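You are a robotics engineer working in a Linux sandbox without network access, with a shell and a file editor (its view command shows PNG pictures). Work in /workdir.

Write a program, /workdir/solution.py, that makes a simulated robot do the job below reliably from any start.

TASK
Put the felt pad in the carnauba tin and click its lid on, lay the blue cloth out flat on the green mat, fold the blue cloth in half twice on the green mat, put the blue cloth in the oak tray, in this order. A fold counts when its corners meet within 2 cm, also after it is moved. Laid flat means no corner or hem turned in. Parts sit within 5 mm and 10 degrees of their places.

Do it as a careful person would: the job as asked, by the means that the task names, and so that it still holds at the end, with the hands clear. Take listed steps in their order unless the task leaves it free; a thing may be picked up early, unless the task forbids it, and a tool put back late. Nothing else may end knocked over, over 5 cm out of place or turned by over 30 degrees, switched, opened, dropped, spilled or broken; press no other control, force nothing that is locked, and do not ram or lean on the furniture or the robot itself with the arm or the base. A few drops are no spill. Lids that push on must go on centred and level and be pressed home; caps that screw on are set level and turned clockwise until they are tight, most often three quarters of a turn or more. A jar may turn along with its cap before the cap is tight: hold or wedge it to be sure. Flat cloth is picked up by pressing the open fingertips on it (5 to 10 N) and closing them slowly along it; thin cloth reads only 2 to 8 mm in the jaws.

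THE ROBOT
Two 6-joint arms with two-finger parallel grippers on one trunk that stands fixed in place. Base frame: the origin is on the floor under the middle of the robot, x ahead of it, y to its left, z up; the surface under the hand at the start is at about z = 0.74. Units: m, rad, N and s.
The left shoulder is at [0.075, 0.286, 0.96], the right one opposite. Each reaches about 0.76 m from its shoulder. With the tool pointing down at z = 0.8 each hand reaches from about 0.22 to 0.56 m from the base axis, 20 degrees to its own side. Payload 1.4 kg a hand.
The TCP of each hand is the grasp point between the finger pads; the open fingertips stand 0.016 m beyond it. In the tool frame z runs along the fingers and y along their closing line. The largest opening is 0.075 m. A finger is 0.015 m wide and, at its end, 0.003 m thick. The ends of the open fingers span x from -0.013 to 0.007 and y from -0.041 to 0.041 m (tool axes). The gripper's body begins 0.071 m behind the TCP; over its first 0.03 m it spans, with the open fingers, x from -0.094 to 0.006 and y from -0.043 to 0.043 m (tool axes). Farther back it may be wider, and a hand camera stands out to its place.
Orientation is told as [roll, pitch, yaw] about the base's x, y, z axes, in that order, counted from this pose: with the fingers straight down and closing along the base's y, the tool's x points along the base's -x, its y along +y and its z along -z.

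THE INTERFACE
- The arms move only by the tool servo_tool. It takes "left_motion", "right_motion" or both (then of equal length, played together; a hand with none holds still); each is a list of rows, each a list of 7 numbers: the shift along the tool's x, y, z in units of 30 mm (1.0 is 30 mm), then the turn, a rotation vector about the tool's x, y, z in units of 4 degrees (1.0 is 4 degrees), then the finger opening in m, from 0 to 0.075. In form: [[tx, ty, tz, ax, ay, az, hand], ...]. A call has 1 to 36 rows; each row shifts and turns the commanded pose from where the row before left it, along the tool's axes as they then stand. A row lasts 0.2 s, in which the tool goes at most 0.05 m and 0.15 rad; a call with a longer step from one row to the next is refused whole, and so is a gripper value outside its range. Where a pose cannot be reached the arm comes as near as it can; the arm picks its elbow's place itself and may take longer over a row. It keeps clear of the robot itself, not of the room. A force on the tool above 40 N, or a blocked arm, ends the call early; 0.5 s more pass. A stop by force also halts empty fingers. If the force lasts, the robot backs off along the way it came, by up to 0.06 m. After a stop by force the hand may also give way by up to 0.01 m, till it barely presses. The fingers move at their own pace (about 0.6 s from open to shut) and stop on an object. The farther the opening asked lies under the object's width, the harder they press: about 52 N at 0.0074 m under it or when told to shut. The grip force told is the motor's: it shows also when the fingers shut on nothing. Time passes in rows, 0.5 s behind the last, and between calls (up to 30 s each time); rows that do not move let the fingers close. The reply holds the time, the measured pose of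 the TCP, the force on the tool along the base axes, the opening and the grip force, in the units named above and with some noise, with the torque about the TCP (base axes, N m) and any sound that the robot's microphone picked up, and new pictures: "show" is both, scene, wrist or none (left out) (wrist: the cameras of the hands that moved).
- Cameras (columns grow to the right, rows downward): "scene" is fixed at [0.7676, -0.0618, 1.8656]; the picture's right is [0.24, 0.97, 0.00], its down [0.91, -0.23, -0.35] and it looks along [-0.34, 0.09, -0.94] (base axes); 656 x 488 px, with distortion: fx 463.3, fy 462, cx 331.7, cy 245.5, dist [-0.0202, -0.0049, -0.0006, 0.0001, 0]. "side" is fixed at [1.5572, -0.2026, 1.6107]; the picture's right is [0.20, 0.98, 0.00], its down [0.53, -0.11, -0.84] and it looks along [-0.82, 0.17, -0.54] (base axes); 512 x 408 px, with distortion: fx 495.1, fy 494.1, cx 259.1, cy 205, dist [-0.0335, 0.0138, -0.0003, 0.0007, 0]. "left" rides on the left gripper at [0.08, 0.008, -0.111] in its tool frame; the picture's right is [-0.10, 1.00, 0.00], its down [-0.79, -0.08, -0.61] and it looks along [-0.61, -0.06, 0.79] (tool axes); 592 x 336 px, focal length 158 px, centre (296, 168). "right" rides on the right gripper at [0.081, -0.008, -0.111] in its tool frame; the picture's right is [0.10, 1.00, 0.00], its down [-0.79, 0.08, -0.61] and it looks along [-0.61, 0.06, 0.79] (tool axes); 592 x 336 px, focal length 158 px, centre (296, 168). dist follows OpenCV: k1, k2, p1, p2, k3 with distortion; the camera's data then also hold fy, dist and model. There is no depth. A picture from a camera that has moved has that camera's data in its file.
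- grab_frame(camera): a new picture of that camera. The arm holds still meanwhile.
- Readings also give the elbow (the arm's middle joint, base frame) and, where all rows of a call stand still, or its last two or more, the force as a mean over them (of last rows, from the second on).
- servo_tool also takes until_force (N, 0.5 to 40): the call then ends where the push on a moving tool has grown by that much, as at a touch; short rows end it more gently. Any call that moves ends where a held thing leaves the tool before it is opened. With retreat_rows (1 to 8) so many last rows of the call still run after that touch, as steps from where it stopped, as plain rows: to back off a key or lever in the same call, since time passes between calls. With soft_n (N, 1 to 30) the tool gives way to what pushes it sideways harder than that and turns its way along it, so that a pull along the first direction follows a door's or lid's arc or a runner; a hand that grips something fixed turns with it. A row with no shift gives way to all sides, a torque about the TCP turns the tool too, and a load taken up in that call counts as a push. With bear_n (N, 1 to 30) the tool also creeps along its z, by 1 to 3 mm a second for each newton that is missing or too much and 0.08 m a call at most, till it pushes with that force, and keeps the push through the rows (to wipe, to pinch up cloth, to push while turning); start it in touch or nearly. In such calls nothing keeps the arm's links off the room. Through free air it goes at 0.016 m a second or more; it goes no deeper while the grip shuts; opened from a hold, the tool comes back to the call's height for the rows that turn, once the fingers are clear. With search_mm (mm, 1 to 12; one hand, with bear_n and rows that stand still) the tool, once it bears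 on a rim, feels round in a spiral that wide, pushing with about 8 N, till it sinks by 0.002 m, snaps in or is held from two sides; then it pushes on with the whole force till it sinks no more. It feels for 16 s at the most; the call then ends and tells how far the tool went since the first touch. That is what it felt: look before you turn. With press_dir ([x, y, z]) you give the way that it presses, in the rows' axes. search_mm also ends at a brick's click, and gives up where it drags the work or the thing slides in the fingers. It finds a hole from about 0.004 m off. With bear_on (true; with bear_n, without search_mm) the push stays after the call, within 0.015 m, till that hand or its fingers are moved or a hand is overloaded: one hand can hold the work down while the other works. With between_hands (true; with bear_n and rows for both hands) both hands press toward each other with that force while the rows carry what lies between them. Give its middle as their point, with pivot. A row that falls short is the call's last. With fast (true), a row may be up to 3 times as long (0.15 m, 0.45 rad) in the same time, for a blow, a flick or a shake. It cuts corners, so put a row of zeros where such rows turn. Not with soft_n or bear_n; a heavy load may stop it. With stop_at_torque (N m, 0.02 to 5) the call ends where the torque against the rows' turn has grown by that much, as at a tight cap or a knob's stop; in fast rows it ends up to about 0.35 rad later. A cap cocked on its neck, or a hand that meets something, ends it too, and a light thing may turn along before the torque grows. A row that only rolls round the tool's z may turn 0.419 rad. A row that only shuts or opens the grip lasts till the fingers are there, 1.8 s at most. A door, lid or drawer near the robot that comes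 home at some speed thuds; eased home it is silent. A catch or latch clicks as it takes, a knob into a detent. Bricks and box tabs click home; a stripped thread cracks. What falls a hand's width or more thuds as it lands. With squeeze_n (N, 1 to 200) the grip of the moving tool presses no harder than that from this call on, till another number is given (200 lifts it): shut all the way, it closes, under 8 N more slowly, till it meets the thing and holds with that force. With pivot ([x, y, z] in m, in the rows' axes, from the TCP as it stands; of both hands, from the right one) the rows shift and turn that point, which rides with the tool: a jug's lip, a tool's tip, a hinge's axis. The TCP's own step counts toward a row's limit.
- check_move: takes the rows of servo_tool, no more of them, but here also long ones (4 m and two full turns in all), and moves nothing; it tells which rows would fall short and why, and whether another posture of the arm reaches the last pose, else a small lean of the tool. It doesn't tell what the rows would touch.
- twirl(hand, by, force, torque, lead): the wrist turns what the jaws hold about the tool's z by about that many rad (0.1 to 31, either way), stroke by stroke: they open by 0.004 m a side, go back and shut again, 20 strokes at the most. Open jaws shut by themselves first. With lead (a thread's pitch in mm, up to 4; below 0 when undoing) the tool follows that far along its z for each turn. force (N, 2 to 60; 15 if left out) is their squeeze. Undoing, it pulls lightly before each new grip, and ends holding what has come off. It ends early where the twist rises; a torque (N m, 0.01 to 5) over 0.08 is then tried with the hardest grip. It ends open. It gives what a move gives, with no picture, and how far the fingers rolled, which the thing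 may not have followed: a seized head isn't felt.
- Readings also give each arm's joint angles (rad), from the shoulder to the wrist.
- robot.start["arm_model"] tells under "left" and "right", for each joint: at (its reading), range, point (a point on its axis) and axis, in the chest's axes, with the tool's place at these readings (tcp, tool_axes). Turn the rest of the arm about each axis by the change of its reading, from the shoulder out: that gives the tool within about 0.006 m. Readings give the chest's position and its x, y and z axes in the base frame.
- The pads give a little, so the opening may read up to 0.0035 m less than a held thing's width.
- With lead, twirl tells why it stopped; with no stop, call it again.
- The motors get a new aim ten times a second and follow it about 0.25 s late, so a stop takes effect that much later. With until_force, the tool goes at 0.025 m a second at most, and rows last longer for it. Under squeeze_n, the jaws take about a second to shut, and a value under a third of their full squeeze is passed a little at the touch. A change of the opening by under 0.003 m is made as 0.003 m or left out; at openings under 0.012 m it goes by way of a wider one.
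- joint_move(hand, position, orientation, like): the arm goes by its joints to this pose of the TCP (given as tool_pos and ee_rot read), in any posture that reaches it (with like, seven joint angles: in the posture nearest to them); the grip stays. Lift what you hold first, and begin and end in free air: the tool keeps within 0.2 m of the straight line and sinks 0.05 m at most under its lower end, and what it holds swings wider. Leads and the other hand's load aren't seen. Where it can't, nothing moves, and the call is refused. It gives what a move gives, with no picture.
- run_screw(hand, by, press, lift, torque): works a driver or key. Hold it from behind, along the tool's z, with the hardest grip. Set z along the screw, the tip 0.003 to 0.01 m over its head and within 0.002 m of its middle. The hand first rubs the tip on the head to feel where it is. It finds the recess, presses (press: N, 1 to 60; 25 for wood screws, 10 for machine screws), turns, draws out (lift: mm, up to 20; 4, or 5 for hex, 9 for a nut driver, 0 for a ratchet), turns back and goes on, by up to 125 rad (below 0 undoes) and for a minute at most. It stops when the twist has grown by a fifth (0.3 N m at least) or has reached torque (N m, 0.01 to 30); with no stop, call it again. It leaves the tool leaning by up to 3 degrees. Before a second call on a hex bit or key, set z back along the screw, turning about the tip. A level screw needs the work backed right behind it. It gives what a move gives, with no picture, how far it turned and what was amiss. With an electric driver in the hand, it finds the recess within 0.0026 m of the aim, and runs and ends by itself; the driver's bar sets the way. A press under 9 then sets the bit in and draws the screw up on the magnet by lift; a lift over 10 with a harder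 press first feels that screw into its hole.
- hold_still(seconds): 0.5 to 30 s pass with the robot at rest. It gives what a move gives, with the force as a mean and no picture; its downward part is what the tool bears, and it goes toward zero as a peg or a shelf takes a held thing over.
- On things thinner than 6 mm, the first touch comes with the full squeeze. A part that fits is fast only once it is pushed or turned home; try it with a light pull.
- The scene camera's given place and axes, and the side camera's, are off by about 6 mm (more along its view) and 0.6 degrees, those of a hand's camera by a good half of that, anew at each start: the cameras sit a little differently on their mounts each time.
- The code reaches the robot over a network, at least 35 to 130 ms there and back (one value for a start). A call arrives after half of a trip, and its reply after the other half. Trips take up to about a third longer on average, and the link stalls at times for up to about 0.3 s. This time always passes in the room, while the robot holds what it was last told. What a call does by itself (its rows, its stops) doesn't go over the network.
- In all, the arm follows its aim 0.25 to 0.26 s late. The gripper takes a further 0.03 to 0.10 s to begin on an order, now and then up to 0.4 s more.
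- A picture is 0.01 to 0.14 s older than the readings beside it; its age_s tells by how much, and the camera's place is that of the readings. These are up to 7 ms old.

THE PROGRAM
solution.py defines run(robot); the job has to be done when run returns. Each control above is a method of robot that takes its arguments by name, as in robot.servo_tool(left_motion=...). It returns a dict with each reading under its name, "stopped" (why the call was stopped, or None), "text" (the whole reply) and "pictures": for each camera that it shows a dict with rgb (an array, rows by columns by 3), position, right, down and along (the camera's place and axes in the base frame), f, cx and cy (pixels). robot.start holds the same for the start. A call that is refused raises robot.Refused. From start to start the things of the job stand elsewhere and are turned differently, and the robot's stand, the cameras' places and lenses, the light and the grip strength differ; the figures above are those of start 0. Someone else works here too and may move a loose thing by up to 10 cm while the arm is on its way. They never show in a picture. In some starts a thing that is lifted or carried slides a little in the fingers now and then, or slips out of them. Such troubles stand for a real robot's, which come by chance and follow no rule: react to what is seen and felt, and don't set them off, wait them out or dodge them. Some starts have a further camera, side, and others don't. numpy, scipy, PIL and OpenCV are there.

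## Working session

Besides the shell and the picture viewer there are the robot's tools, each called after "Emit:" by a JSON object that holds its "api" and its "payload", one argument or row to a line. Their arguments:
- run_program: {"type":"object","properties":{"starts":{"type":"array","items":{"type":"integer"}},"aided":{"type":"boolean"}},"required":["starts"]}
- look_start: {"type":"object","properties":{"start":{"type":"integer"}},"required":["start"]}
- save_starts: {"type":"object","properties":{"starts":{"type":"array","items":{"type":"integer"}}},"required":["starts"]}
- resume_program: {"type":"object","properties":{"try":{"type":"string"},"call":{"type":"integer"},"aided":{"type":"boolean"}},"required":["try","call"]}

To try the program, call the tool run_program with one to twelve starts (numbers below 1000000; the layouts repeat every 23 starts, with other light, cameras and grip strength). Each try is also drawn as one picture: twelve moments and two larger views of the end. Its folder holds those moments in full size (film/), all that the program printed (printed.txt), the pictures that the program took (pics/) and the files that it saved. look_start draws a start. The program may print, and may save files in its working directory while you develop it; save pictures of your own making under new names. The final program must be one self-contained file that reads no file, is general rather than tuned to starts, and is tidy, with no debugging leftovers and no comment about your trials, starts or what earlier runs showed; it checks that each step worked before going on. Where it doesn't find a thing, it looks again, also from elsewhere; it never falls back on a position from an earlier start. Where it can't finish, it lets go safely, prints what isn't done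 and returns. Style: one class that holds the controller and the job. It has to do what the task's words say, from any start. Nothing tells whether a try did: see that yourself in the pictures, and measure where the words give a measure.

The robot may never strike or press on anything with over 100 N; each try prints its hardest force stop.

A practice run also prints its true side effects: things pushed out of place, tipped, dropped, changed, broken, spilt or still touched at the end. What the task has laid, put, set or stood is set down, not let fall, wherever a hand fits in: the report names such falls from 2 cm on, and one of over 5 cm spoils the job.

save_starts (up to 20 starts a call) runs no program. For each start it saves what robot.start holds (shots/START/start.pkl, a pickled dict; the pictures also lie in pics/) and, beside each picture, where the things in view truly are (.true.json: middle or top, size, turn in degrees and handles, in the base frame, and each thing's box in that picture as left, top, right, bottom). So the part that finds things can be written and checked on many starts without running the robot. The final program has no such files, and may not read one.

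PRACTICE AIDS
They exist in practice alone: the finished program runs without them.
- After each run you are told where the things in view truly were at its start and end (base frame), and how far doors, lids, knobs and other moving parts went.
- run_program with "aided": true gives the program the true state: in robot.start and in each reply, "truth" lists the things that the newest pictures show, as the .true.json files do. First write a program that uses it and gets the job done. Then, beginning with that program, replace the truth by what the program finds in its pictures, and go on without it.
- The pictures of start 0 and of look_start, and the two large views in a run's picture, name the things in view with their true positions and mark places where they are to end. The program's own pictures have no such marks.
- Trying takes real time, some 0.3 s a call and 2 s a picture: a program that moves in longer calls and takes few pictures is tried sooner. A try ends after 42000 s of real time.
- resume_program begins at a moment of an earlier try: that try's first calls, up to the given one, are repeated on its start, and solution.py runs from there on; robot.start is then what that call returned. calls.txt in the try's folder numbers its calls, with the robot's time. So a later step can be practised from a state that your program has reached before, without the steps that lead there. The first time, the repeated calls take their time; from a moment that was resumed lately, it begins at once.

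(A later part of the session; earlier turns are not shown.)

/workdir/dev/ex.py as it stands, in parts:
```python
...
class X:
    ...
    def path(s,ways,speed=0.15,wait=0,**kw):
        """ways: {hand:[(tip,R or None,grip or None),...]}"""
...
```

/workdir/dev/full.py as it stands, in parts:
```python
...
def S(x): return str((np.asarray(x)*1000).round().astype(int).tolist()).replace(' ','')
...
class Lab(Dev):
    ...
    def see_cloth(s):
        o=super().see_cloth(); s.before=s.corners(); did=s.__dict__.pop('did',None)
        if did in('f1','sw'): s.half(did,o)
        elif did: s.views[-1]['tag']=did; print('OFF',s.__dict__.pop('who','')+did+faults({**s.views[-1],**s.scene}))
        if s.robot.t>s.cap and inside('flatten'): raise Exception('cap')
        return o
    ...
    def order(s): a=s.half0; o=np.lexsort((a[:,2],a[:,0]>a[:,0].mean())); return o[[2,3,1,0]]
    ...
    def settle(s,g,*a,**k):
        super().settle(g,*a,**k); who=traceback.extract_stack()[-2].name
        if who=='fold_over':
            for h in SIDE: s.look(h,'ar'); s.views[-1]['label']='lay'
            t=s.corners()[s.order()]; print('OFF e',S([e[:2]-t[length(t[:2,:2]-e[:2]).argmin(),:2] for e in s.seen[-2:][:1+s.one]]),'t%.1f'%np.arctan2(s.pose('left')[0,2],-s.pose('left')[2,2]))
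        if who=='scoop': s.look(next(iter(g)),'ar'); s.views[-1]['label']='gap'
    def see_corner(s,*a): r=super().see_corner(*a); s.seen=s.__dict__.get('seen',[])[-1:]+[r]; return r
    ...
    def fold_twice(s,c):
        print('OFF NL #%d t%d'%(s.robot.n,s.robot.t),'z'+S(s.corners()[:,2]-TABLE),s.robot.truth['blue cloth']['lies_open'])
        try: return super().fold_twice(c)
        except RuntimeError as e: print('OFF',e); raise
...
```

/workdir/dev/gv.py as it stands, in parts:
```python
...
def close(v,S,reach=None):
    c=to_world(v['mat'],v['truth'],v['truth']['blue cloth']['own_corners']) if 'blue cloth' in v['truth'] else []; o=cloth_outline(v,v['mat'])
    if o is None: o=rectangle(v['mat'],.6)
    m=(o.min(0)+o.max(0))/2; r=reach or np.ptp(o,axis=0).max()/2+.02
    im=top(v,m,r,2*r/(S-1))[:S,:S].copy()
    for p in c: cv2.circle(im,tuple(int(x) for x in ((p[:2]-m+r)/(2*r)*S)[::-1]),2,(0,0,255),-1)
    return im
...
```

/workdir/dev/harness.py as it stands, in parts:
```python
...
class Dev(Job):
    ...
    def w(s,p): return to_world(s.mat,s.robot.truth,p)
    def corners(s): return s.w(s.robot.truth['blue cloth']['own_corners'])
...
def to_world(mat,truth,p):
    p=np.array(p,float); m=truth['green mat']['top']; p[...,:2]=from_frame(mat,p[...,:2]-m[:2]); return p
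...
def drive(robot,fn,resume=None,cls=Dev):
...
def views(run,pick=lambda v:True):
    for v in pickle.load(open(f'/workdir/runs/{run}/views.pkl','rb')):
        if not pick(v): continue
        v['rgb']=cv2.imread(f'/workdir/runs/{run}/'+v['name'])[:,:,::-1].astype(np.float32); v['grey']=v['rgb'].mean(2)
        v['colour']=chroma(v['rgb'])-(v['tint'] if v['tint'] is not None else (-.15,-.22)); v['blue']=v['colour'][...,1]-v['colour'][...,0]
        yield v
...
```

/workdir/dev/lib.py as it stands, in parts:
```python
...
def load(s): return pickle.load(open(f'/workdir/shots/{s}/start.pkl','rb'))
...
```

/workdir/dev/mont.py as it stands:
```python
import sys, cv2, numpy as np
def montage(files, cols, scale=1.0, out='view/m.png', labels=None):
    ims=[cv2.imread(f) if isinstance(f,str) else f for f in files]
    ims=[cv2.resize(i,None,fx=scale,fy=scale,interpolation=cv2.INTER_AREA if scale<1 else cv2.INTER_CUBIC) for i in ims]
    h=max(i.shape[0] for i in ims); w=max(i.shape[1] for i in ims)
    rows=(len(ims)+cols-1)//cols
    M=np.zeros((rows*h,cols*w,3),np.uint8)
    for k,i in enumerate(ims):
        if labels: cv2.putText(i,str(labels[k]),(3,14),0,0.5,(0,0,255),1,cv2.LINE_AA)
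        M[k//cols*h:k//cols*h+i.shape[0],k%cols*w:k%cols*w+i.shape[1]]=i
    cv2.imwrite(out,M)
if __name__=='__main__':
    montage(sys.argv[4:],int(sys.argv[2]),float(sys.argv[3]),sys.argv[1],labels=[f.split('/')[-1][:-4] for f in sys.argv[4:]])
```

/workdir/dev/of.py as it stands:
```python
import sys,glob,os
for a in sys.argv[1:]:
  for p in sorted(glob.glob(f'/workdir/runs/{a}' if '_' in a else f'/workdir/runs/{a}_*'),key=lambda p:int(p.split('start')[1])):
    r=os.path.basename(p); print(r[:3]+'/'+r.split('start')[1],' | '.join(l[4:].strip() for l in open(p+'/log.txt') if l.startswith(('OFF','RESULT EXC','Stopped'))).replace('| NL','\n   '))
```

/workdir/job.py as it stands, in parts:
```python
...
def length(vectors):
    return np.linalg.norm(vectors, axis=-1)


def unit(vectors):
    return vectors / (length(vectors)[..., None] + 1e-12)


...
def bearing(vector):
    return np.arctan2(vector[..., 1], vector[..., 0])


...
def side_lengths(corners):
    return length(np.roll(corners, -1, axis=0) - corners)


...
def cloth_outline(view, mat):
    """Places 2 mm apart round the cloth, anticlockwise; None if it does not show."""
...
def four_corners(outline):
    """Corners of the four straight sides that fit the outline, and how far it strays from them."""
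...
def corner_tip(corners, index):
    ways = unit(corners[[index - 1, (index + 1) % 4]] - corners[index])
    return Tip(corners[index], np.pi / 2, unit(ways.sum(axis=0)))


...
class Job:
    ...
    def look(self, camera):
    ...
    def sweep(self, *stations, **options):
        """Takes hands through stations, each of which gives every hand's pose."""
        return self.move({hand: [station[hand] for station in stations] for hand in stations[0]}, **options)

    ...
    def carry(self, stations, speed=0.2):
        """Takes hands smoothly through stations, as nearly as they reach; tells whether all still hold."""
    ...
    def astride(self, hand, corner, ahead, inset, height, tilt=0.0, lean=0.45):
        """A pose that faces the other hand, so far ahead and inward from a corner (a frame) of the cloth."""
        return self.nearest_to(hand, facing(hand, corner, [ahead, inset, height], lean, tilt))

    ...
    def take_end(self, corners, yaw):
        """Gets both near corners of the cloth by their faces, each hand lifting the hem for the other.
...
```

Emit:
{"api": "run_program", "payload": {
  "starts": [0,2,3,4,6,8,9,10,14,17,19,22],
  "aided": true
}}

```text
start 0: the program ran to its end; ended at 952 s after 547 calls; force stops 0; side effects: none; picture: runs/196_start0/film.png
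truly, at the start (base frame, m): felt pad middle [0.379, -0.412, 0.757], turned 95.0 degrees; carnauba tin lid middle [0.506, -0.334, 0.765], turned 5.0 degrees; blue cloth middle [0.497, 0.381, 0.759], its own corners [[0.464, 0.439, 0.741], [0.408, 0.352, 0.753], [0.602, 0.358, 0.741], [0.563, 0.501, 0.741]], 25% lying open; green mat top [0.47, 0.02, 0.74], turned -90.0 degrees; oak tray top [0.355, -0.394, 0.748], turned 95.0 degrees; oak tray middle [0.397, -0.39, 0.756], turned 95.0 degrees; carnauba wax tin middle [0.515, -0.429, 0.769], turned 95.0 degrees
truly, at the end (base frame, m): felt pad middle [0.515, -0.431, 0.777], turned 102.0 degrees; carnauba tin lid middle [0.517, -0.429, 0.787], turned -6.0 degrees; blue cloth middle [0.549, 0.009, 0.745], its own corners [[0.621, 0.091, 0.754], [0.64, 0.079, 0.741], [0.623, 0.079, 0.742], [0.625, 0.075, 0.741]], 27% lying open; green mat top [0.47, 0.02, 0.74], turned -90.0 degrees; oak tray top [0.355, -0.394, 0.748], turned 95.0 degrees; oak tray middle [0.397, -0.39, 0.756], turned 95.0 degrees; carnauba wax tin middle [0.517, -0.429, 0.769], turned 97.0 degrees
EXC Exception('cap') real 2078 cpu 16

start 2: the program ran to its end; ended at 819 s after 445 calls; force stops 0; side effects: none; picture: runs/196_start2/film.png
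truly, at the start (base frame, m): felt pad middle [0.4, -0.487, 0.757], turned -152.0 degrees; carnauba tin lid middle [0.28, -0.398, 0.765], turned 118.0 degrees; blue cloth middle [0.446, 0.201, 0.76], its own corners [[0.408, 0.254, 0.741], [0.347, 0.184, 0.757], [0.532, 0.161, 0.741], [0.526, 0.308, 0.741]], 24% lying open; green mat top [0.42, -0.18, 0.74], turned -90.0 degrees; oak tray top [0.392, -0.515, 0.748], turned -152.0 degrees; carnauba wax tin middle [0.364, -0.354, 0.769], turned -152.0 degrees; oak tray middle [0.373, -0.478, 0.756], turned -152.0 degrees
truly, at the end (base frame, m): felt pad middle [0.368, -0.357, 0.777], turned -134.0 degrees; carnauba tin lid middle [0.367, -0.357, 0.787], turned 133.0 degrees; blue cloth middle [0.409, -0.524, 0.753], its own corners [[0.458, -0.426, 0.753], [0.448, -0.429, 0.761], [0.449, -0.42, 0.749], [0.45, -0.421, 0.751]], 26% lying open; green mat top [0.42, -0.18, 0.74], turned -90.0 degrees; oak tray top [0.396, -0.518, 0.748], turned -151.0 degrees; oak tray middle [0.376, -0.482, 0.756], turned -151.0 degrees; carnauba wax tin middle [0.367, -0.357, 0.769], turned -153.0 degrees
 real 1678 cpu 18

start 3: the program ran to its end; ended at 854 s after 452 calls; force stops 0; side effects: none; picture: runs/196_start3/film.png
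truly, at the start (base frame, m): felt pad middle [0.401, -0.523, 0.757], turned -14.0 degrees; carnauba tin lid middle [0.433, -0.668, 0.765], turned -104.0 degrees; blue cloth middle [0.461, 0.138, 0.758], its own corners [[0.41, 0.177, 0.741], [0.369, 0.083, 0.746], [0.565, 0.102, 0.741], [0.507, 0.263, 0.741]], 27% lying open; green mat top [0.42, -0.18, 0.74], turned -90.0 degrees; oak tray top [0.426, -0.506, 0.748], turned -14.0 degrees; carnauba wax tin middle [0.34, -0.646, 0.769], turned -14.0 degrees; oak tray middle [0.416, -0.547, 0.756], turned -14.0 degrees
truly, at the end (base frame, m): felt pad middle [0.427, -0.646, 0.777], turned -27.0 degrees; carnauba tin lid middle [0.425, -0.645, 0.787], turned -83.0 degrees; blue cloth middle [0.431, -0.144, 0.743], its own corners [[0.279, -0.315, 0.747], [0.555, -0.258, 0.741], [0.573, 0.027, 0.754], [0.273, -0.003, 0.757]], 94% lying open; green mat top [0.42, -0.18, 0.74], turned -90.0 degrees; oak tray top [0.512, -0.506, 0.748], turned -15.0 degrees; carnauba wax tin middle [0.425, -0.645, 0.769], turned -12.0 degrees; oak tray middle [0.501, -0.547, 0.756], turned -15.0 degrees
EXC Exception('cap') real 1946 cpu 16

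start 4: the program ran to its end; ended at 852 s after 464 calls; force stops 0; side effects: none; picture: runs/196_start4/film.png
truly, at the start (base frame, m): felt pad middle [0.512, -0.299, 0.757], turned 146.0 degrees; carnauba tin lid middle [0.533, -0.151, 0.765], turned 56.0 degrees; blue cloth middle [0.575, 0.292, 0.76], its own corners [[0.563, 0.361, 0.741], [0.483, 0.311, 0.752], [0.651, 0.264, 0.742], [0.685, 0.324, 0.741]], 22% lying open; green mat top [0.52, -0.03, 0.74], turned -90.0 degrees; oak tray top [0.484, -0.306, 0.748], turned 146.0 degrees; oak tray middle [0.507, -0.271, 0.756], turned 146.0 degrees
truly, at the end (base frame, m): felt pad middle [0.609, -0.331, 0.777], turned 158.0 degrees; carnauba tin lid middle [0.609, -0.331, 0.787], turned 49.0 degrees; blue cloth middle [0.444, 0.011, 0.743], its own corners [[0.31, -0.172, 0.742], [0.299, 0.087, 0.745], [0.563, 0.2, 0.743], [0.62, -0.116, 0.755]], 86% lying open; green mat top [0.52, -0.03, 0.74], turned -90.0 degrees; oak tray top [0.481, -0.435, 0.748], turned 147.0 degrees; oak tray middle [0.503, -0.4, 0.756], turned 147.0 degrees
EXC Exception('cap') real 1856 cpu 19

start 6: the program ran to its end; ended at 857 s after 458 calls; force stops 0; side effects: none; picture: runs/196_start6/film.png
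truly, at the start (base frame, m): felt pad middle [0.442, -0.314, 0.757], turned 86.0 degrees; carnauba tin lid middle [0.579, -0.257, 0.765], turned -4.0 degrees; blue cloth middle [0.55, 0.362, 0.76], its own corners [[0.511, 0.409, 0.741], [0.453, 0.322, 0.748], [0.643, 0.351, 0.741], [0.58, 0.49, 0.741]], 23% lying open; green mat top [0.47, 0.02, 0.74], turned -90.0 degrees; oak tray top [0.421, -0.293, 0.748], turned 86.0 degrees; oak tray middle [0.463, -0.295, 0.756], turned 86.0 degrees; carnauba wax tin middle [0.574, -0.352, 0.769], turned 86.0 degrees
truly, at the end (base frame, m): felt pad middle [0.536, -0.391, 0.777], turned 83.0 degrees; carnauba tin lid middle [0.537, -0.392, 0.787], turned -13.0 degrees; blue cloth middle [0.466, -0.014, 0.742], its own corners [[0.586, 0.14, 0.766], [0.309, 0.15, 0.741], [0.305, -0.175, 0.742], [0.576, -0.171, 0.761]], 92% lying open; green mat top [0.47, 0.02, 0.74], turned -90.0 degrees; oak tray top [0.382, -0.335, 0.748], turned 87.0 degrees; oak tray middle [0.424, -0.337, 0.756], turned 87.0 degrees; carnauba wax tin middle [0.537, -0.392, 0.769], turned 87.0 degrees
EXC Exception('cap') real 1764 cpu 17

start 8: the program ran to its end; ended at 881 s after 479 calls; force stops 0; side effects: none; picture: runs/196_start8/film.png
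truly, at the start (base frame, m): felt pad middle [0.447, -0.412, 0.757], turned -5.0 degrees; carnauba tin lid middle [0.499, -0.552, 0.765], turned -95.0 degrees; blue cloth middle [0.511, 0.252, 0.758], its own corners [[0.465, 0.295, 0.741], [0.431, 0.206, 0.763], [0.603, 0.267, 0.741], [0.583, 0.37, 0.741]], 25% lying open; green mat top [0.47, -0.03, 0.74], turned -90.0 degrees; oak tray top [0.469, -0.392, 0.748], turned -5.0 degrees; carnauba wax tin middle [0.405, -0.543, 0.769], turned -5.0 degrees; oak tray middle [0.465, -0.434, 0.756], turned -5.0 degrees
truly, at the end (base frame, m): felt pad middle [0.496, -0.543, 0.777], turned -23.0 degrees; carnauba tin lid middle [0.493, -0.543, 0.787], turned -71.0 degrees; blue cloth middle [0.489, 0.108, 0.749], its own corners [[0.268, 0.132, 0.755], [0.529, 0.066, 0.741], [0.612, 0.12, 0.741], [0.516, 0.138, 0.746]], 37% lying open; green mat top [0.47, -0.03, 0.74], turned -90.0 degrees; oak tray top [0.552, -0.39, 0.748], turned -4.0 degrees; carnauba wax tin middle [0.493, -0.543, 0.769], turned -3.0 degrees
EXC Exception('cap') real 2012 cpu 16

start 9: the program ran to its end; ended at 502 s after 291 calls; force stops 0; side effects: none; picture: runs/196_start9/film.png
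truly, at the start (base frame, m): felt pad middle [0.369, -0.44, 0.757], turned 124.0 degrees; carnauba tin lid middle [0.442, -0.311, 0.765], turned 34.0 degrees; blue cloth middle [0.417, 0.241, 0.757], its own corners [[0.367, 0.282, 0.741], [0.336, 0.194, 0.741], [0.512, 0.245, 0.741], [0.515, 0.334, 0.741]], 27% lying open; green mat top [0.42, -0.13, 0.74], turned -90.0 degrees; oak tray top [0.339, -0.436, 0.748], turned 124.0 degrees; oak tray middle [0.374, -0.412, 0.756], turned 124.0 degrees; carnauba wax tin middle [0.496, -0.389, 0.769], turned 124.0 degrees
truly, at the end (base frame, m): felt pad middle [0.496, -0.389, 0.777], turned 141.0 degrees; carnauba tin lid middle [0.495, -0.389, 0.787], turned 26.0 degrees; blue cloth middle [0.343, -0.438, 0.752], its own corners [[0.361, -0.333, 0.761], [0.354, -0.325, 0.749], [0.356, -0.327, 0.751], [0.364, -0.331, 0.751]], 26% lying open; green mat top [0.42, -0.13, 0.74], turned -90.0 degrees; oak tray top [0.339, -0.441, 0.748], turned 126.0 degrees; oak tray middle [0.373, -0.416, 0.756], turned 126.0 degrees; carnauba wax tin middle [0.495, -0.389, 0.769], turned 127.0 degrees
 real 1000 cpu 13

start 10: the program ran to its end; ended at 961 s after 573 calls; force stops 0; side effects: none; picture: runs/196_start10/film.png
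truly, at the start (base frame, m): felt pad middle [0.414, -0.396, 0.757], turned 37.0 degrees; carnauba tin lid middle [0.546, -0.465, 0.765], turned -53.0 degrees; blue cloth middle [0.516, 0.184, 0.759], its own corners [[0.48, 0.238, 0.741], [0.416, 0.174, 0.743], [0.593, 0.182, 0.741], [0.618, 0.275, 0.741]], 23% lying open; green mat top [0.47, -0.13, 0.74], turned -90.0 degrees; oak tray top [0.417, -0.366, 0.748], turned 37.0 degrees; carnauba wax tin middle [0.47, -0.521, 0.769], turned 37.0 degrees; oak tray middle [0.442, -0.4, 0.756], turned 37.0 degrees
truly, at the end (base frame, m): felt pad middle [0.473, -0.615, 0.777], turned 28.0 degrees; carnauba tin lid middle [0.473, -0.615, 0.787], turned -83.0 degrees; blue cloth middle [0.553, -0.047, 0.747], its own corners [[0.656, -0.003, 0.747], [0.644, 0.009, 0.746], [0.639, 0.011, 0.742], [0.628, 0.019, 0.748]], 26% lying open; green mat top [0.47, -0.13, 0.74], turned -90.0 degrees; oak tray top [0.417, -0.461, 0.748], turned 37.0 degrees; oak tray middle [0.442, -0.494, 0.756], turned 37.0 degrees; carnauba wax tin middle [0.473, -0.615, 0.769], turned 39.0 degrees
EXC Exception('cap') real 2061 cpu 18

start 14: the program ran to its end; ended at 875 s after 510 calls; force stops 0; side effects: none; picture: runs/196_start14/film.png
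truly, at the start (base frame, m): felt pad middle [0.479, -0.42, 0.757], turned 168.0 degrees; carnauba tin lid middle [0.444, -0.275, 0.765], turned 78.0 degrees; blue cloth middle [0.562, 0.357, 0.758], its own corners [[0.541, 0.427, 0.741], [0.474, 0.355, 0.743], [0.642, 0.36, 0.741], [0.65, 0.439, 0.741]], 23% lying open; green mat top [0.52, 0.02, 0.74], turned -90.0 degrees; oak tray top [0.455, -0.437, 0.748], turned 168.0 degrees; oak tray middle [0.464, -0.396, 0.756], turned 168.0 degrees; carnauba wax tin middle [0.537, -0.296, 0.769], turned 168.0 degrees
truly, at the end (base frame, m): felt pad middle [0.644, -0.286, 0.777], turned -166.0 degrees; carnauba tin lid middle [0.644, -0.286, 0.787], turned 48.0 degrees; blue cloth middle [0.573, -0.004, 0.745], its own corners [[0.65, 0.064, 0.742], [0.663, 0.056, 0.747], [0.67, 0.052, 0.741], [0.649, 0.068, 0.743]], 26% lying open; green mat top [0.52, 0.02, 0.74], turned -90.0 degrees; oak tray top [0.567, -0.431, 0.748], turned 170.0 degrees
EXC Exception('cap') real 2052 cpu 16

start 17: the program ran to its end; ended at 877 s after 515 calls; force stops 0; side effects: none; picture: runs/196_start17/film.png
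truly, at the start (base frame, m): felt pad middle [0.519, -0.381, 0.757], turned 158.0 degrees; carnauba tin lid middle [0.508, -0.233, 0.765], turned 68.0 degrees; blue cloth middle [0.437, 0.286, 0.759], its own corners [[0.415, 0.345, 0.741], [0.347, 0.279, 0.747], [0.501, 0.28, 0.741], [0.501, 0.408, 0.741]], 22% lying open; green mat top [0.47, -0.08, 0.74], turned -90.0 degrees; oak tray top [0.492, -0.394, 0.748], turned 158.0 degrees; oak tray middle [0.508, -0.355, 0.756], turned 158.0 degrees
truly, at the end (base frame, m): felt pad middle [0.592, -0.35, 0.777], turned 173.0 degrees; carnauba tin lid middle [0.594, -0.348, 0.787], turned 33.0 degrees; blue cloth middle [0.406, 0.162, 0.753], its own corners [[0.366, 0.095, 0.751], [0.435, 0.273, 0.761], [0.404, 0.079, 0.748], [0.435, 0.009, 0.76]], 30% lying open; green mat top [0.47, -0.08, 0.74], turned -90.0 degrees; oak tray top [0.489, -0.475, 0.748], turned 158.0 degrees; oak tray middle [0.504, -0.436, 0.756], turned 158.0 degrees
EXC Exception('cap') real 2163 cpu 18

start 19: the program ran to its end; ended at 884 s after 530 calls; force stops 0; side effects: none; picture: runs/196_start19/film.png
truly, at the start (base frame, m): felt pad middle [0.569, -0.421, 0.757], turned -125.0 degrees; carnauba tin lid middle [0.422, -0.398, 0.765], turned 145.0 degrees; blue cloth middle [0.524, 0.27, 0.759], its own corners [[0.464, 0.305, 0.741], [0.443, 0.212, 0.759], [0.613, 0.292, 0.741], [0.567, 0.392, 0.741]], 26% lying open; green mat top [0.52, -0.13, 0.74], turned -90.0 degrees; oak tray top [0.575, -0.45, 0.748], turned -125.0 degrees; carnauba wax tin middle [0.476, -0.32, 0.769], turned -125.0 degrees; oak tray middle [0.541, -0.426, 0.756], turned -125.0 degrees
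truly, at the end (base frame, m): felt pad middle [0.474, -0.369, 0.777], turned -111.0 degrees; carnauba tin lid middle [0.474, -0.369, 0.787], turned 158.0 degrees; blue cloth middle [0.56, -0.052, 0.746], its own corners [[0.636, 0.025, 0.745], [0.65, 0.004, 0.75], [0.659, -0.001, 0.741], [0.629, 0.02, 0.753]], 26% lying open; green mat top [0.52, -0.13, 0.74], turned -90.0 degrees; oak tray top [0.574, -0.5, 0.748], turned -125.0 degrees; carnauba wax tin middle [0.474, -0.369, 0.769], turned -126.0 degrees; oak tray middle [0.539, -0.476, 0.756], turned -125.0 degrees
EXC Exception('cap') real 1871 cpu 17

start 22: the program ran to its end; ended at 865 s after 495 calls; force stops 0; side effects: none; picture: runs/196_start22/film.png
truly, at the start (base frame, m): felt pad middle [0.46, -0.38, 0.757], turned 28.0 degrees; carnauba tin lid middle [0.58, -0.468, 0.765], turned -62.0 degrees; blue cloth middle [0.541, 0.28, 0.759], its own corners [[0.508, 0.339, 0.741], [0.457, 0.274, 0.753], [0.629, 0.248, 0.741], [0.631, 0.371, 0.753]], 22% lying open; green mat top [0.52, -0.08, 0.74], turned -90.0 degrees; oak tray top [0.467, -0.351, 0.748], turned 28.0 degrees; carnauba wax tin middle [0.496, -0.512, 0.769], turned 28.0 degrees; oak tray middle [0.487, -0.388, 0.756], turned 28.0 degrees
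truly, at the end (base frame, m): felt pad middle [0.503, -0.573, 0.777], turned 11.0 degrees; carnauba tin lid middle [0.5, -0.572, 0.787], turned -55.0 degrees; blue cloth middle [0.51, -0.046, 0.742], its own corners [[0.664, 0.117, 0.741], [0.344, 0.099, 0.742], [0.359, -0.214, 0.741], [0.673, -0.196, 0.751]], 96% lying open; green mat top [0.52, -0.08, 0.74], turned -90.0 degrees; oak tray top [0.469, -0.41, 0.748], turned 28.0 degrees; carnauba wax tin middle [0.5, -0.572, 0.769], turned 28.0 degrees; oak tray middle [0.489, -0.447, 0.756], turned 28.0 degrees
EXC Exception('cap') real 2034 cpu 16
```

```bash
cd /workdir; python dev/of.py 196 | sed 's/ | / /g'
```

```text
196/0 t94 [0,0,18] 3+H37% 32ao53(83o./73u18o) 21ai32(53u./..) 30ao29(80u./.23u) 41C28(81u./.16u) 30ao29(81u./..) 40C27(77u./..) 37C26(75u./..) Q27(../74u.) 32+Uo25(../52o71o) 01+ai7 NP5 
    #280 t498 z[1,3,2,7] 0.97 mid l-2 r0 f1 #305 [[-18,11,1],[2,11,3]] m8 sw #312  m9 s [[-10,3,3],[-12,-19,5]] l2.9/11 [33,-11] [26,16] r2.9/7 e [[-1,6]] t0.1 #368 saw 59 n94 s[14,20] =62/62 [[-9,1,2],[38,-40,0],[22,-15,0]] the corners of the cloth do not meet xH22% 0H28% ~xai71(126o21o/..) 12ao13 FP8 NP6 
    #461 t817 z[6,7,5,1] 0.98 mid l1 r0 f1 #487 [[3,-2,11],[1,0,5]] m4 sw #494  m5 s [[0,2,6],[1,1,10]] l2.9/7 [32,14] [22,20] r2.7/7 e [[4,2]] t0.1 #546 saw 29 n85 s[4,3] =22/26 [[-2,4,1],[15,4,0],[-4,16,13]] the corners of the cloth do not meet LT EXC Exception('cap')
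196/2 t91 [0,0,18] xH36% ~0ao43% 30ai33(42o./38o.) 23+ao11(../29o.) 16C10 NP9 FP11 10ai12(../17o.) 17C9 NP9 12C8 10+Uo25(../30o48o) Q23(.55o/.49o) 03+ao15 15C13 FP8 NP4 
    #327 t622 z[10,3,7,1] 0.97 mid l-1 r2 f1 #349 [[0,-7,10],[-1,-2,1]] m4 sw #356  m3 s [[1,-1,1],[7,-2,9]] l2.8/21 [25,23] [25,27] r2.5/8 e [[-1,4]] t0.2 #412 saw 15 n92 s[-3,-1] =13/14 [[2,-1,1],[13,-4,0],[9,-4,10]] STOW li 13 #432 saw 19 n83 s[3,1] =12/15 [[0,-2,2],[7,-10,4],[-3,-8,12]] DONE t799
196/3 t92 [0,0,18] 3H42% 3xai64% 21ao11 15C7 NP6 FP5 
    #166 t300 z[1,1,15,13] 0.98 mid l-1 r-2 f1 #192 [[-69,64,12],[46,-29,6]] m68 the first fold is crooked 2H39% 21ao28(31u./.30o) 30ai7 NP7 FP5 
    #268 t497 z[6,12,8,13] 0.97 mid l-6 r-3 f1 #295 [[-9,16,11],[-7,12,14]] m6 sw #302  m6 s [[-13,-5,14],[-12,-11,12]] l2.6/13 [35,9] [23,20] r2.6/7 e [[-1,4]] t0.2 #352 saw 31 n91 s[-8,9] =34/35 [[-9,-2,6],[23,-16,0],[5,-6,20]] the corners of the cloth do not meet xH23% xH33% 3xai48% 21ao27(.20o/40u17o) 30ai24(../54u.) 30C24(../56u.) LT EXC Exception('cap')
196/4 t100 [0,0,18] xH34% 2xao45% 23ai26(.48u/.61u) 10+ao22(.51u/.45o) 31C18(.42u/.54o) 26C18(.40u/.56u) 23C17(.39u/.54u) 23?ai41% xH41% x0ai65(24o91u/62u24u) 21+ao46(../37o.) 30ai20(../57u.) 28C19(../57u.) 30ai23(../61u.) 33C22(../61u.) Q19(../.56u) 23Uo27(.58o/26o26o) 10+ai36(.54o/..) 23+ao30(.65o/47o.) 10+ai36(.64o/..) LT EXC Exception('cap')
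196/6 t94 [0,0,18] 3+H28% ~1ai51% 21?ao37% 3H35% 3xao61% 01+ai13 NP11 16C12(17u./..) FP9 32+ao14(39u./.19o) 19C14(40u./.18o) 01+Uo35(../18u33o) 32ai12(../32o.) 18C9 12C9 Q5 03ai9 NP7 FP9 13C7 03+Uo17(../17o32o) FP17(../25o32o) 15C16(../26o22o) NP13(../25o22o) 10C13(../26o20o) LT EXC Exception('cap')
196/8 t94 [0,0,18] 3H33% 32ao31% 31ai45% 30ao16(25u33u/..) 20C11(20u./..) FP10(21u./..) NP7(16u./..) 10C7(17u./..) 
    #203 t347 z[2,1,1,2] 0.97 mid l-1 r2 f1 #226 [[-4,-3,1],[13,-3,3]] m7 sw #233  m9 s [[4,11,3],[2,-1,2]] l2.8/14 [24,13] [20,21] r3.1/14 e [[6,-1]] t0.1 #286 saw 36 n82 s[-9,-1] =31/31 [[1,7,5],[23,-16,2],[16,-13,4]] the corners of the cloth do not meet xH23% 0H39% 1xao59% 03ai21(65u./..) 31C25(70u./..) 12+ao24(66u./..) 35C25(69u./.16u) 03+Uo68% 12ai36(29o./49o.) Q38(../23o43o) 01?ai37% LT EXC Exception('cap')
196/9 t93 [0,0,18] 3H60% 3xao55(../65u51o) 01ai15(../.24o) 21C10 NP6 FP5 
    #169 t297 z[7,2,5,19] 0.99 mid l-4 r-3 f1 #194 [[-3,-13,18],[2,-2,10]] m8 sw #201  m11 s [[2,1,10],[14,-5,19]] l2.8/12 [24,23] [23,16] r2.8/13 e [[5,-2]] t0.1 #258 saw 14 n92 s[2,1] =11/16 [[3,0,2],[10,-6,0],[9,-5,12]] STOW li 12 #279 saw 10 n79 s[7,0] =10/16 [[1,-2,2],[4,-9,2],[1,-10,12]] DONE t482
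196/10 t187 [0,0,18] 3H34% 3~ao62(../83u18u) 21ai8 NP9 FP4 
    #229 t352 z[10,1,9,13] 0.98 mid l0 r0 f1 #252 [[-2,-3,15],[-3,5,7]] m8 sw #259  m9 s [[-6,-1,6],[4,-3,16]] l4.1/21 [21,21] [4,28] r7.8/34 e [[3,-3]] t0.2 #312 saw 20 n91 s[-2,5] =27/28 [[-4,-1,4],[22,-10,11],[-6,-9,17]] STOW li 28 #333 saw 33 n72 s[-3,-2] =31/31 [[-1,-2,2],[27,-15,4],[3,-10,17]] the corners of the cloth do not meet x+H13% ~?H21% 1H44% 1x?ai59% 10ao48(.89o/..) Q49(86o./..) 03ao9 NP10 FP7 
    #490 t829 z[1,2,1,17] 0.96 mid l5 r-1 f1 #513 [[0,5,0],[-5,10,11]] m10 sw #520  m9 s [[-11,-3,12],[5,0,1]] l3.1/9 [21,29] [31,11] r2.4/8 e [[2,-4]] t0.2 #572 saw 23 n83 s[-1,10] =36/36 [[-13,5,6],[5,-1,4],[20,-10,5]] the corners of the cloth do not meet LT EXC Exception('cap')
196/14 t102 [0,0,18] xH26% ~0?ai44% ~0ai54% 23+ao27(../46u23o) 10ai7 NP3 FP4 
    #215 t374 z[4,3,8,1] 0.98 mid l-13 r0 f1 #238 [] m51 the first fold is crooked 10ai8 NP5 
    #265 t461 z[1,3,3,1] 0.97 mid l0 r-2 f1 #290 [[0,0,5],[-1,-3,0]] m5 sw #297  m4 s [[-2,1,1],[0,-1,4]] l3.0/7 [30,20] [27,21] r2.6/7 e [[2,2]] t0.2 #352 saw 36 n89 s[9,12] =30/30 [[-2,1,0],[24,-13,-4],[21,-11,6]] the corners of the cloth do not meet xH37% x3ai69% 23ao10 FP6 NP4 
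    #425 t744 z[4,1,11,1] 0.97 mid l-2 r-1 f1 #448 [[-1,1,8],[-2,-3,0]] m7 sw #455  m4 s [[-2,2,0],[1,-2,9]] l3.0/8 [25,16] [23,19] r3.0/7 e [[2,1]] t0.2 #509 saw 31 n91 s[1,0] =26/26 [[-1,4,1],[21,-10,-1],[14,-6,5]] the corners of the cloth do not meet LT EXC Exception('cap')
196/17 t97 [0,0,18] ~++H37% 3~ao60% 21++!?ai60% 32ai68% 01ao8 NP3 
    #225 t358 z[2,1,2,8] 0.99 mid l4 r1 f1 #247 [[2,0,5],[1,2,3]] m3 sw #254  m3 s [[-3,2,3],[0,1,3]] l2.9/8 [30,19] [23,16] r2.9/8 e [[0,3]] t0.1 #309 saw 17 n81 s[-2,0] =17/17 [[-2,2,2],[14,-5,5],[4,-6,15]] STOW li 17 li 17 #339 saw 19 n88 s[14,7] =17/21 [[-2,0,2],[7,-14,7],[-7,-15,13]] the corners of the cloth do not meet 3H28% 31ai45% xxao43% 01ai48% xxao46% 0H41% 32ai41% ~+H30% LT EXC Exception('cap')
196/19 t142 [0,0,18] 3+H35% 32ao38% 2H41% 2~ao59% 30ai5 FP4 NP4 
    #245 t402 z[1,9,3,3] 0.98 mid l-1 r0 f1 #269 [[16,-16,3],[11,20,4]] m11 sw #276  m10 s [[-20,12,4],[17,15,5]] l2.9/9 [29,19] [42,-4] r2.9/8 e [[-1,2]] t0.2 #332 saw 33 n90 s[-3,19] =51/51 [[-21,12,0],[1,7,0],[24,-11,3]] the corners of the cloth do not meet xH21% 2H22% 1H38% 2xao60% 10+ai12 NP8 FP6 
    #445 t756 z[3,1,11,16] 0.97 mid l-1 r-4 f1 #471 [[-2,-1,11],[-8,14,16]] m10 sw #478  m9 s [[-15,-7,16],[1,-3,10]] l2.9/9 [29,13] [22,24] r8.3/32 e [[-3,4]] t0.2 #529 saw 43 n71 s[0,8] =37/39 [[-6,-6,8],[26,-23,-4],[16,-19,5]] the corners of the cloth do not meet LT EXC Exception('cap')
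196/22 t92 [0,0,18] 3?H41% 3~+ai56% 21+ao33(.55o/..) Q26(54o./..) 10ao7 FP5 
    #201 t336 z[1,14,1,12] 0.98 mid l-3 r2 f1 #223 [[-4,-4,14],[3,0,6]] m7 sw #230  m8 s [[-1,4,7],[3,-3,13]] l4.0/14 [17,14] [24,24] r2.9/8 e [[-2,-2]] t0.2 #283 saw 25 n82 s[-8,-14] =25/25 [[-3,4,3],[6,-19,1],[0,-12,22]] the corners of the cloth do not meet xH28% x3+?ai31% 3H32% ~2ai42% 03+ao30(67u17o/.46o) 12ai21(59o./.25u) 29C18(50o18u/.22u) 22C18(50o19u/.23u) 19C18(52o./.26u) 10!C18(52o./.26u) 03ao17(37o./..) 25C8 FP7 LT EXC Exception('cap')
```

```bash
cd /workdir; cat dev/gv.py dev/sc.py; cat > dev/t.py <<'E'
import sys; sys.path.insert(0,'/workdir/dev')
from harness import *
import glob
from full import S
for p in sorted(glob.glob('runs/189_*')+glob.glob('runs/190_*')+glob.glob('runs/196_*')):
    r=os.path.basename(p); V=pickle.load(open(p+'/views.pkl','rb'))
    for i,v in enumerate(V):
        if v.get('label')=='lay' and v['camera']=='left':
            C=lambda v:to_world(v['mat'],v['truth'],v['truth']['blue cloth']['own_corners'])
            sw=[w for w in V[:i] if w['tag']=='sw'][-1]; a=C(sw); o=np.lexsort((a[:,2],a[:,0]>a[:,0].mean()))[[2,3,1,0]]
            f=[w for w in V[i:] if w['tag']=='f2'][0]; t=C(v)[o]; e=C(f)[o]; tip=v['hands']['left'][:3,3]
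            print(r,v['n'],'tip',S(tip-t[0]),'lay',S(t[2:]-t[0]),'end',S(e[2:]-e[0]),'moved0',S(e[0]-t[0]),'w%.1f %.1f'%(1000*v['widths']['left'],1000*v['widths']['right']))
E
python dev/t.py
```

```text
# rows of wrist crops + scene close-ups: gv.py regex cols size runs...
import sys; sys.path.insert(0,'/workdir/dev')
from harness import *
from mont import montage
def close(v,S,reach=None):
    c=to_world(v['mat'],v['truth'],v['truth']['blue cloth']['own_corners']) if 'blue cloth' in v['truth'] else []; o=cloth_outline(v,v['mat'])
    if o is None: o=rectangle(v['mat'],.6)
    m=(o.min(0)+o.max(0))/2; r=reach or np.ptp(o,axis=0).max()/2+.02
    im=top(v,m,r,2*r/(S-1))[:S,:S].copy()
    for p in c: cv2.circle(im,tuple(int(x) for x in ((p[:2]-m+r)/(2*r)*S)[::-1]),2,(0,0,255),-1)
    return im
def cell(v,S): return close(v,S) if v['camera']=='scene' else cv2.resize(v['rgb'][60:220,216:376,::-1].astype(np.uint8),(S,S),interpolation=cv2.INTER_CUBIC)
if __name__=='__main__':
    S=int(sys.argv[3]); L=[(cell(v,S),f"{r[:3]}/{r.split('start')[1]}:{v['n']}") for r in sys.argv[4:] for v in views(r,lambda v:re.fullmatch(sys.argv[1],v['tag']))]
    montage([x[0] for x in L],int(sys.argv[2]),1,labels=[x[1] for x in L])
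# sc.py cols run:from-to ... : all wrist pictures of the scoops in that range
import sys; sys.path.insert(0,'/workdir/dev')
from gv import *
L=[];N=[]
for r in sys.argv[2:]:
    r,_,ns=r.partition(':'); a,b=map(int,ns.split('-'))
    for v in views(r,lambda v:a<=v['n']<=b and v['camera']!='scene'):
        L.append(cv2.resize(v['rgb'][60:240,186:406,::-1].astype(np.uint8),(264,216),interpolation=cv2.INTER_CUBIC)); N.append(r.split('start')[1]+':%d %s %s'%(v['n'],v['camera'][0],v.get('label','')))
montage(L,int(sys.argv[1]),1,labels=N)
189_start1 225 tip [-32,-27,19] lay [[-34,-2,31],[-40,4,35]] end [[9,-10,4],[-2,-2,18]] moved0 [0,1,0] w2.9 2.6
189_start12 372 tip [-36,-25,22] lay [[-43,1,30],[-44,2,21]] end [[13,-2,1],[-1,0,12]] moved0 [2,1,-1] w4.0 3.4
189_start15 246 tip [-32,-14,20] lay [[-36,1,37],[-37,10,33]] end [[4,-2,5],[-3,7,10]] moved0 [0,0,0] w3.0 3.0
189_start16 407 tip [-27,-19,20] lay [[-31,5,30],[-27,6,17]] end [[13,-5,13],[-1,0,14]] moved0 [21,-4,0] w2.9 2.9
189_start2 315 tip [-32,-18,10] lay [[-35,10,24],[-155,-55,3]] end [[0,0,2],[-151,-62,4]] moved0 [2,1,-4] w2.2 1.8
189_start21 272 tip [-32,-21,20] lay [[-35,7,34],[-36,5,36]] end [[-2,2,13],[-1,-1,14]] moved0 [6,-1,0] w2.9 3.4
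189_start6 286 tip [-33,-2,10] lay [[-35,-1,18],[-99,-92,5]] end [[-1,-3,4],[-93,-94,3]] moved0 [1,0,-3] w2.0 3.6
190_start11 259 tip [-30,-33,19] lay [[-29,0,36],[-35,-4,36]] end [[23,-30,-2],[16,-44,7]] moved0 [-1,0,4] w2.9 1.7
190_start13 267 tip [-38,-29,13] lay [[-39,1,42],[-50,-22,3]] end [[25,6,1],[-32,-5,23]] moved0 [3,3,-6] w3.6 4.2
190_start18 302 tip [-38,-22,15] lay [[-40,-1,37],[-41,9,28]] end [[11,-10,8],[2,1,13]] moved0 [1,0,-1] w2.9 2.9
190_start20 243 tip [-26,-23,18] lay [[-28,3,25],[-33,7,19]] end [[11,-8,3],[8,-5,6]] moved0 [4,1,-2] w3.1 2.8
190_start5 261 tip [-33,-29,18] lay [[-36,-4,38],[-38,3,18]] end [[19,-4,-3],[-3,7,9]] moved0 [0,1,0] w2.8 3.1
190_start7 239 tip [-27,-22,18] lay [[-22,3,29],[-26,4,31]] end [[12,-2,7],[9,2,8]] moved0 [0,1,-2] w2.7 2.7
196_start0 363 tip [-35,-16,19] lay [[-41,-17,53],[-35,7,37]] end [[32,-45,0],[20,-18,0]] moved0 [0,1,0] w2.9 2.7
196_start0 541 tip [-32,-16,16] lay [[-30,10,38],[-40,11,29]] end [[15,4,0],[-4,16,13]] moved0 [1,1,-4] w2.9 2.7
196_start10 307 tip [-36,-31,14] lay [[-44,-2,17],[-33,-5,0]] end [[20,-13,11],[-7,-8,17]] moved0 [11,0,-5] w3.7 2.7
196_start10 567 tip [-29,-24,13] lay [[-21,12,12],[-27,3,33]] end [[5,-2,4],[17,-14,5]] moved0 [26,-11,-8] w3.1 2.4
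196_start14 347 tip [-32,-23,13] lay [[-30,8,27],[-40,7,23]] end [[23,-15,-4],[20,-13,6]] moved0 [6,-2,-1] w3.0 2.6
196_start14 504 tip [-31,-19,19] lay [[-32,5,35],[-32,6,32]] end [[20,-12,-1],[13,-8,5]] moved0 [7,-1,-1] w3.0 3.0
196_start17 304 tip [-35,-23,22] lay [[-35,3,41],[-49,-3,34]] end [[13,-6,5],[3,-6,15]] moved0 [0,0,0] w2.9 2.9
196_start19 327 tip [-34,-17,9] lay [[-30,14,28],[-43,-5,45]] end [[2,7,0],[22,-15,3]] moved0 [4,-2,-6] w2.9 2.9
196_start19 524 tip [-34,-25,20] lay [[-32,2,36],[-28,5,27]] end [[23,-26,-4],[14,-21,5]] moved0 [1,-1,-1] w2.9 8.3
196_start2 407 tip [-37,-22,23] lay [[-31,10,30],[-32,13,27]] end [[12,-6,0],[8,-5,10]] moved0 [0,1,0] w2.8 2.6
196_start22 278 tip [-36,-28,21] lay [[-33,-11,28],[-41,-2,28]] end [[4,-20,1],[-1,-12,22]] moved0 [4,0,0] w4.0 2.9
196_start3 347 tip [-35,-26,25] lay [[-38,-3,47],[-41,4,28]] end [[22,-17,0],[5,-6,20]] moved0 [2,0,0] w2.9 2.6
196_start8 281 tip [-27,-23,13] lay [[-28,-2,27],[-36,0,22]] end [[23,-15,2],[16,-13,4]] moved0 [0,1,0] w2.8 3.1
196_start9 253 tip [-28,-28,20] lay [[-16,-2,28],[-29,-2,32]] end [[9,-7,0],[8,-6,12]] moved0 [-1,2,0] w2.8 2.8
```

```bash
cd /workdir; cat > dev/rel.py <<'E'
from full import *
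class Rel(Lab):
    def log(s,tag):
        s.look('left','rel'); s.views[-1]['label']=tag; s.look('right','rel'); t=s.corners()[s.order()]
        print('OFF',tag,S(s.tip('left')-t[0]),S(t[2:]-t[0]))
    def fold_over(self, corners):
        self.half0=self.before; self.one=False
        self.yaw = yaw = bearing(corners[1] + corners[2] - corners[0] - corners[3])
        tips, self.hl = (corner_tip(corners, 2), corner_tip(corners, 1)), self.take_end(corners, yaw)
        self.ends = [np.r_[tip.place, yaw] for tip in tips]; station=self.station
        self.carry([station(0.24, 0.06, APART), station(0.18, 0.075, APART), station(0.12, 0.07)], 0.1)
        self.ends = [self.see_corner(hand, tip, yaw) for hand, tip in zip(SIDE, tips)]
        print('OFF MOMENT #%d'%self.robot.n,S(self.hl))
        self.finish()
    def station(self,back, height, lean=0.45,tilt=0,wider=.004):
        return {hand: self.astride(hand, end, -back - ahead, inset - wider, height, tilt, lean=lean)
                    for hand, end, (ahead, inset) in zip(SIDE, self.ends, self.hl)}
    def finish(s):
        station=s.station
        s.carry([station(0.018, 0.037), station(0.005, 0.02)], 0.1)
        s.settle(station(0.005, 0.02), within=0.002, tries=2); s.log('lay')
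        s.sweep(station(-0.012, 0.022), opening=0.04, rows=3); s.log('open')
        s.sweep(station(-0.024, 0.018), speed=0.08); s.log('mid')
        s.sweep(station(-0.036, 0.014), speed=0.08); s.log('fwd')
        s.sweep(station(-0.04, 0.06), speed=0.08); s.log('up')
    def check_square(s): pass
E
cat > solution.py <<'E'
import sys; sys.path.insert(0,'/workdir/dev')
from rel import *
def ex(j): j.fold_twice(four_corners(j.see_cloth())[0])
def run(robot): drive(robot,ex,resume=('195_start14',222),cls=Rel)
E
tail -3 runs/195_start14/calls.txt
```

```text
220 374.1 s servo_tool
221 379.1 s servo_tool
222 379.1 s grab_frame
```

Emit:
{"api": "resume_program", "payload": {
  "try": "195_start14",
  "call": 222,
  "aided": true
}}

```text
start 14: the program ran to its end; ended at 512 s after 96 calls; force stops 0; side effects: none; picture: runs/197_start14/film.png
truly, at the start (base frame, m): felt pad middle [0.479, -0.42, 0.757], turned 168.0 degrees; carnauba tin lid middle [0.444, -0.275, 0.765], turned 78.0 degrees; blue cloth middle [0.562, 0.357, 0.758], its own corners [[0.541, 0.427, 0.741], [0.474, 0.355, 0.743], [0.642, 0.36, 0.741], [0.65, 0.439, 0.741]], 23% lying open; green mat top [0.52, 0.02, 0.74], turned -90.0 degrees; oak tray top [0.455, -0.437, 0.748], turned 168.0 degrees; oak tray middle [0.464, -0.396, 0.756], turned 168.0 degrees; carnauba wax tin middle [0.537, -0.296, 0.769], turned 168.0 degrees
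truly, at the end (base frame, m): carnauba tin lid middle [0.643, -0.287, 0.787], turned 49.0 degrees; blue cloth middle [0.564, 0.0, 0.745], its own corners [[0.653, 0.072, 0.748], [0.632, 0.074, 0.742], [0.641, 0.071, 0.741], [0.633, 0.088, 0.741]], 27% lying open; green mat top [0.52, 0.02, 0.74], turned -90.0 degrees; oak tray top [0.566, -0.432, 0.748], turned 170.0 degrees
 real 273 cpu 2
```

```bash
cd /workdir; python dev/of.py 197 | sed 's/ | / /g'; python dev/sc2.py 6 197_start14:290-400
```

```text
197/14 NL #223 t379 z[8,1,5,1] 0.96 mid l1 r0 f1 #246 [[0,8,1],[3,8,1]] m7 sw #253  m6 l3.0/8 [31,25] [18,24] r2.6/7 MOMENT #299 [[26,20],[25,20]] lay [-36,-24,19] [[-33,8,34],[-65,-13,21]] open [-13,-18,23] [[10,3,11],[-14,19,2]] mid [-5,-18,18] [[11,2,7],[-13,18,2]] fwd [5,-19,17] [[13,1,7],[-8,18,0]] up [10,-20,56] [[12,1,7],[-8,17,0]] #318 saw 35 n91 s[13,7] =26/27 [[-9,3,1],[12,1,7],[-7,17,0]]
```

View /workdir/view/m.png

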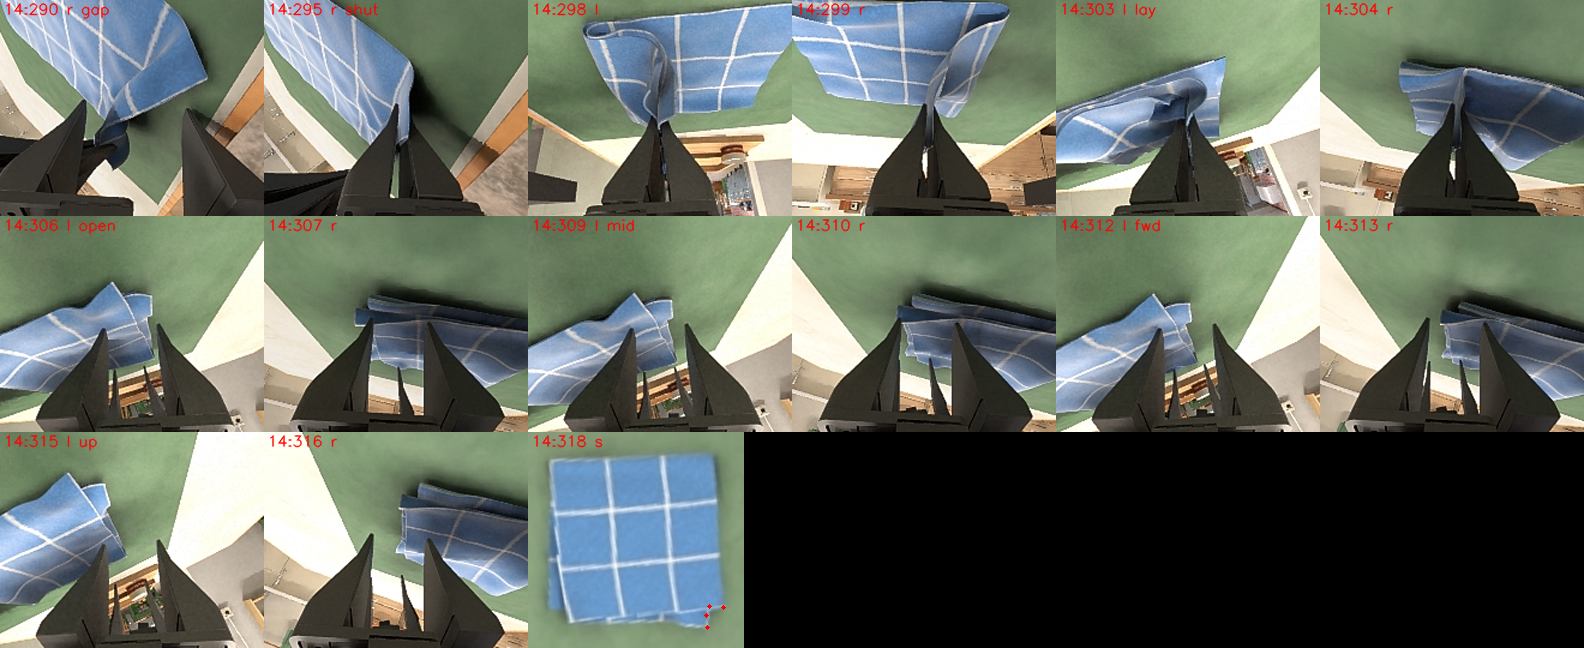

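```bash
cd /workdir; cat > dev/t.py <<'E'
import sys; sys.path.insert(0,'/workdir/dev')
from gv import *
import glob
from full import S
L=[];N=[]
for p in sorted(glob.glob('runs/190_*')+glob.glob('runs/196_*')):
    r=os.path.basename(p); V=pickle.load(open(p+'/views.pkl','rb'))
    for i,v in enumerate(V):
        if v.get('label')=='lay' and v['camera']=='left':
            C=lambda v:to_world(v['mat'],v['truth'],v['truth']['blue cloth']['own_corners'])
            sw=[w for w in V[:i] if w['tag']=='sw'][-1]; f=[w for w in V[i:] if w['tag']=='f2'][0]
            sw,f=views(r,lambda v:v['n'] in(sw['n'],f['n']))
            a=C(sw); o=np.lexsort((a[:,2],a[:,0]>a[:,0].mean()))[[2,3,1,0]]; e=C(f)[o]; a=a[o]
            c=four_corners(cloth_outline(f,f['mat']))[0]; c0=four_corners(cloth_outline(sw,f['mat']))[0]
            d=(e[:,:2]-c[3])@unit(c[2]-c[3])
            print(r,v['n'],S(d),'sum',S(d.sum()/2),'before',S(side_lengths(c0)),S(length(a[:2].mean(0)-a[2:].mean(0))),'after',S(side_lengths(c)))
            L.append(close(f,250)); N.append(r[:3]+'/'+r.split('start')[1]+':%d'%v['n'])
montage(L,7,1,labels=N)
E
python dev/t.py
```

```text
190_start11 259 [140,141,166,161] sum 304 before [328,162,327,148] 321 after [159,173,171,161]
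190_start13 267 [140,139,164,108] sum 276 before [328,154,324,161] 322 after [151,171,174,162]
190_start18 302 [149,142,161,151] sum 301 before [328,156,325,159] 323 after [163,160,161,163]
190_start20 243 [153,158,164,161] sum 318 before [326,147,328,162] 323 after [157,162,166,160]
190_start5 261 [144,135,163,141] sum 291 before [325,152,329,158] 315 after [154,159,167,163]
190_start7 239 [151,158,163,160] sum 316 before [328,161,327,147] 319 after [162,166,163,163]
196_start0 363 [141,132,176,162] sum 305 before [332,157,336,162] 326 after [163,176,182,163]
196_start0 541 [151,149,166,146] sum 306 before [330,159,326,158] 323 after [166,166,166,161]
196_start10 307 [151,147,173,146] sum 309 before [328,146,325,166] 321 after [161,161,167,162]
196_start10 567 [151,139,157,171] sum 309 before [323,145,326,163] 315 after [152,161,172,158]
196_start14 347 [147,145,172,169] sum 317 before [327,157,322,160] 323 after [158,172,175,163]
196_start14 504 [142,140,163,156] sum 301 before [325,155,323,157] 319 after [157,163,163,161]
196_start17 304 [151,148,164,154] sum 309 before [327,160,325,160] 325 after [162,160,163,166]
196_start19 327 [156,136,157,180] sum 314 before [326,154,341,161] 321 after [154,160,182,161]
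196_start19 524 [143,136,168,158] sum 303 before [326,157,323,145] 318 after [153,162,170,160]
196_start2 407 [147,149,160,156] sum 306 before [327,161,324,159] 320 after [161,160,161,163]
196_start22 278 [145,141,151,145] sum 291 before [328,147,325,146] 322 after [163,154,148,154]
196_start3 347 [148,139,170,153] sum 305 before [326,160,331,157] 321 after [163,155,171,166]
196_start8 281 [140,142,162,156] sum 300 before [329,149,324,144] 319 after [151,154,162,162]
196_start9 253 [154,157,163,162] sum 318 before [326,146,328,151] 321 after [162,164,164,165]
```

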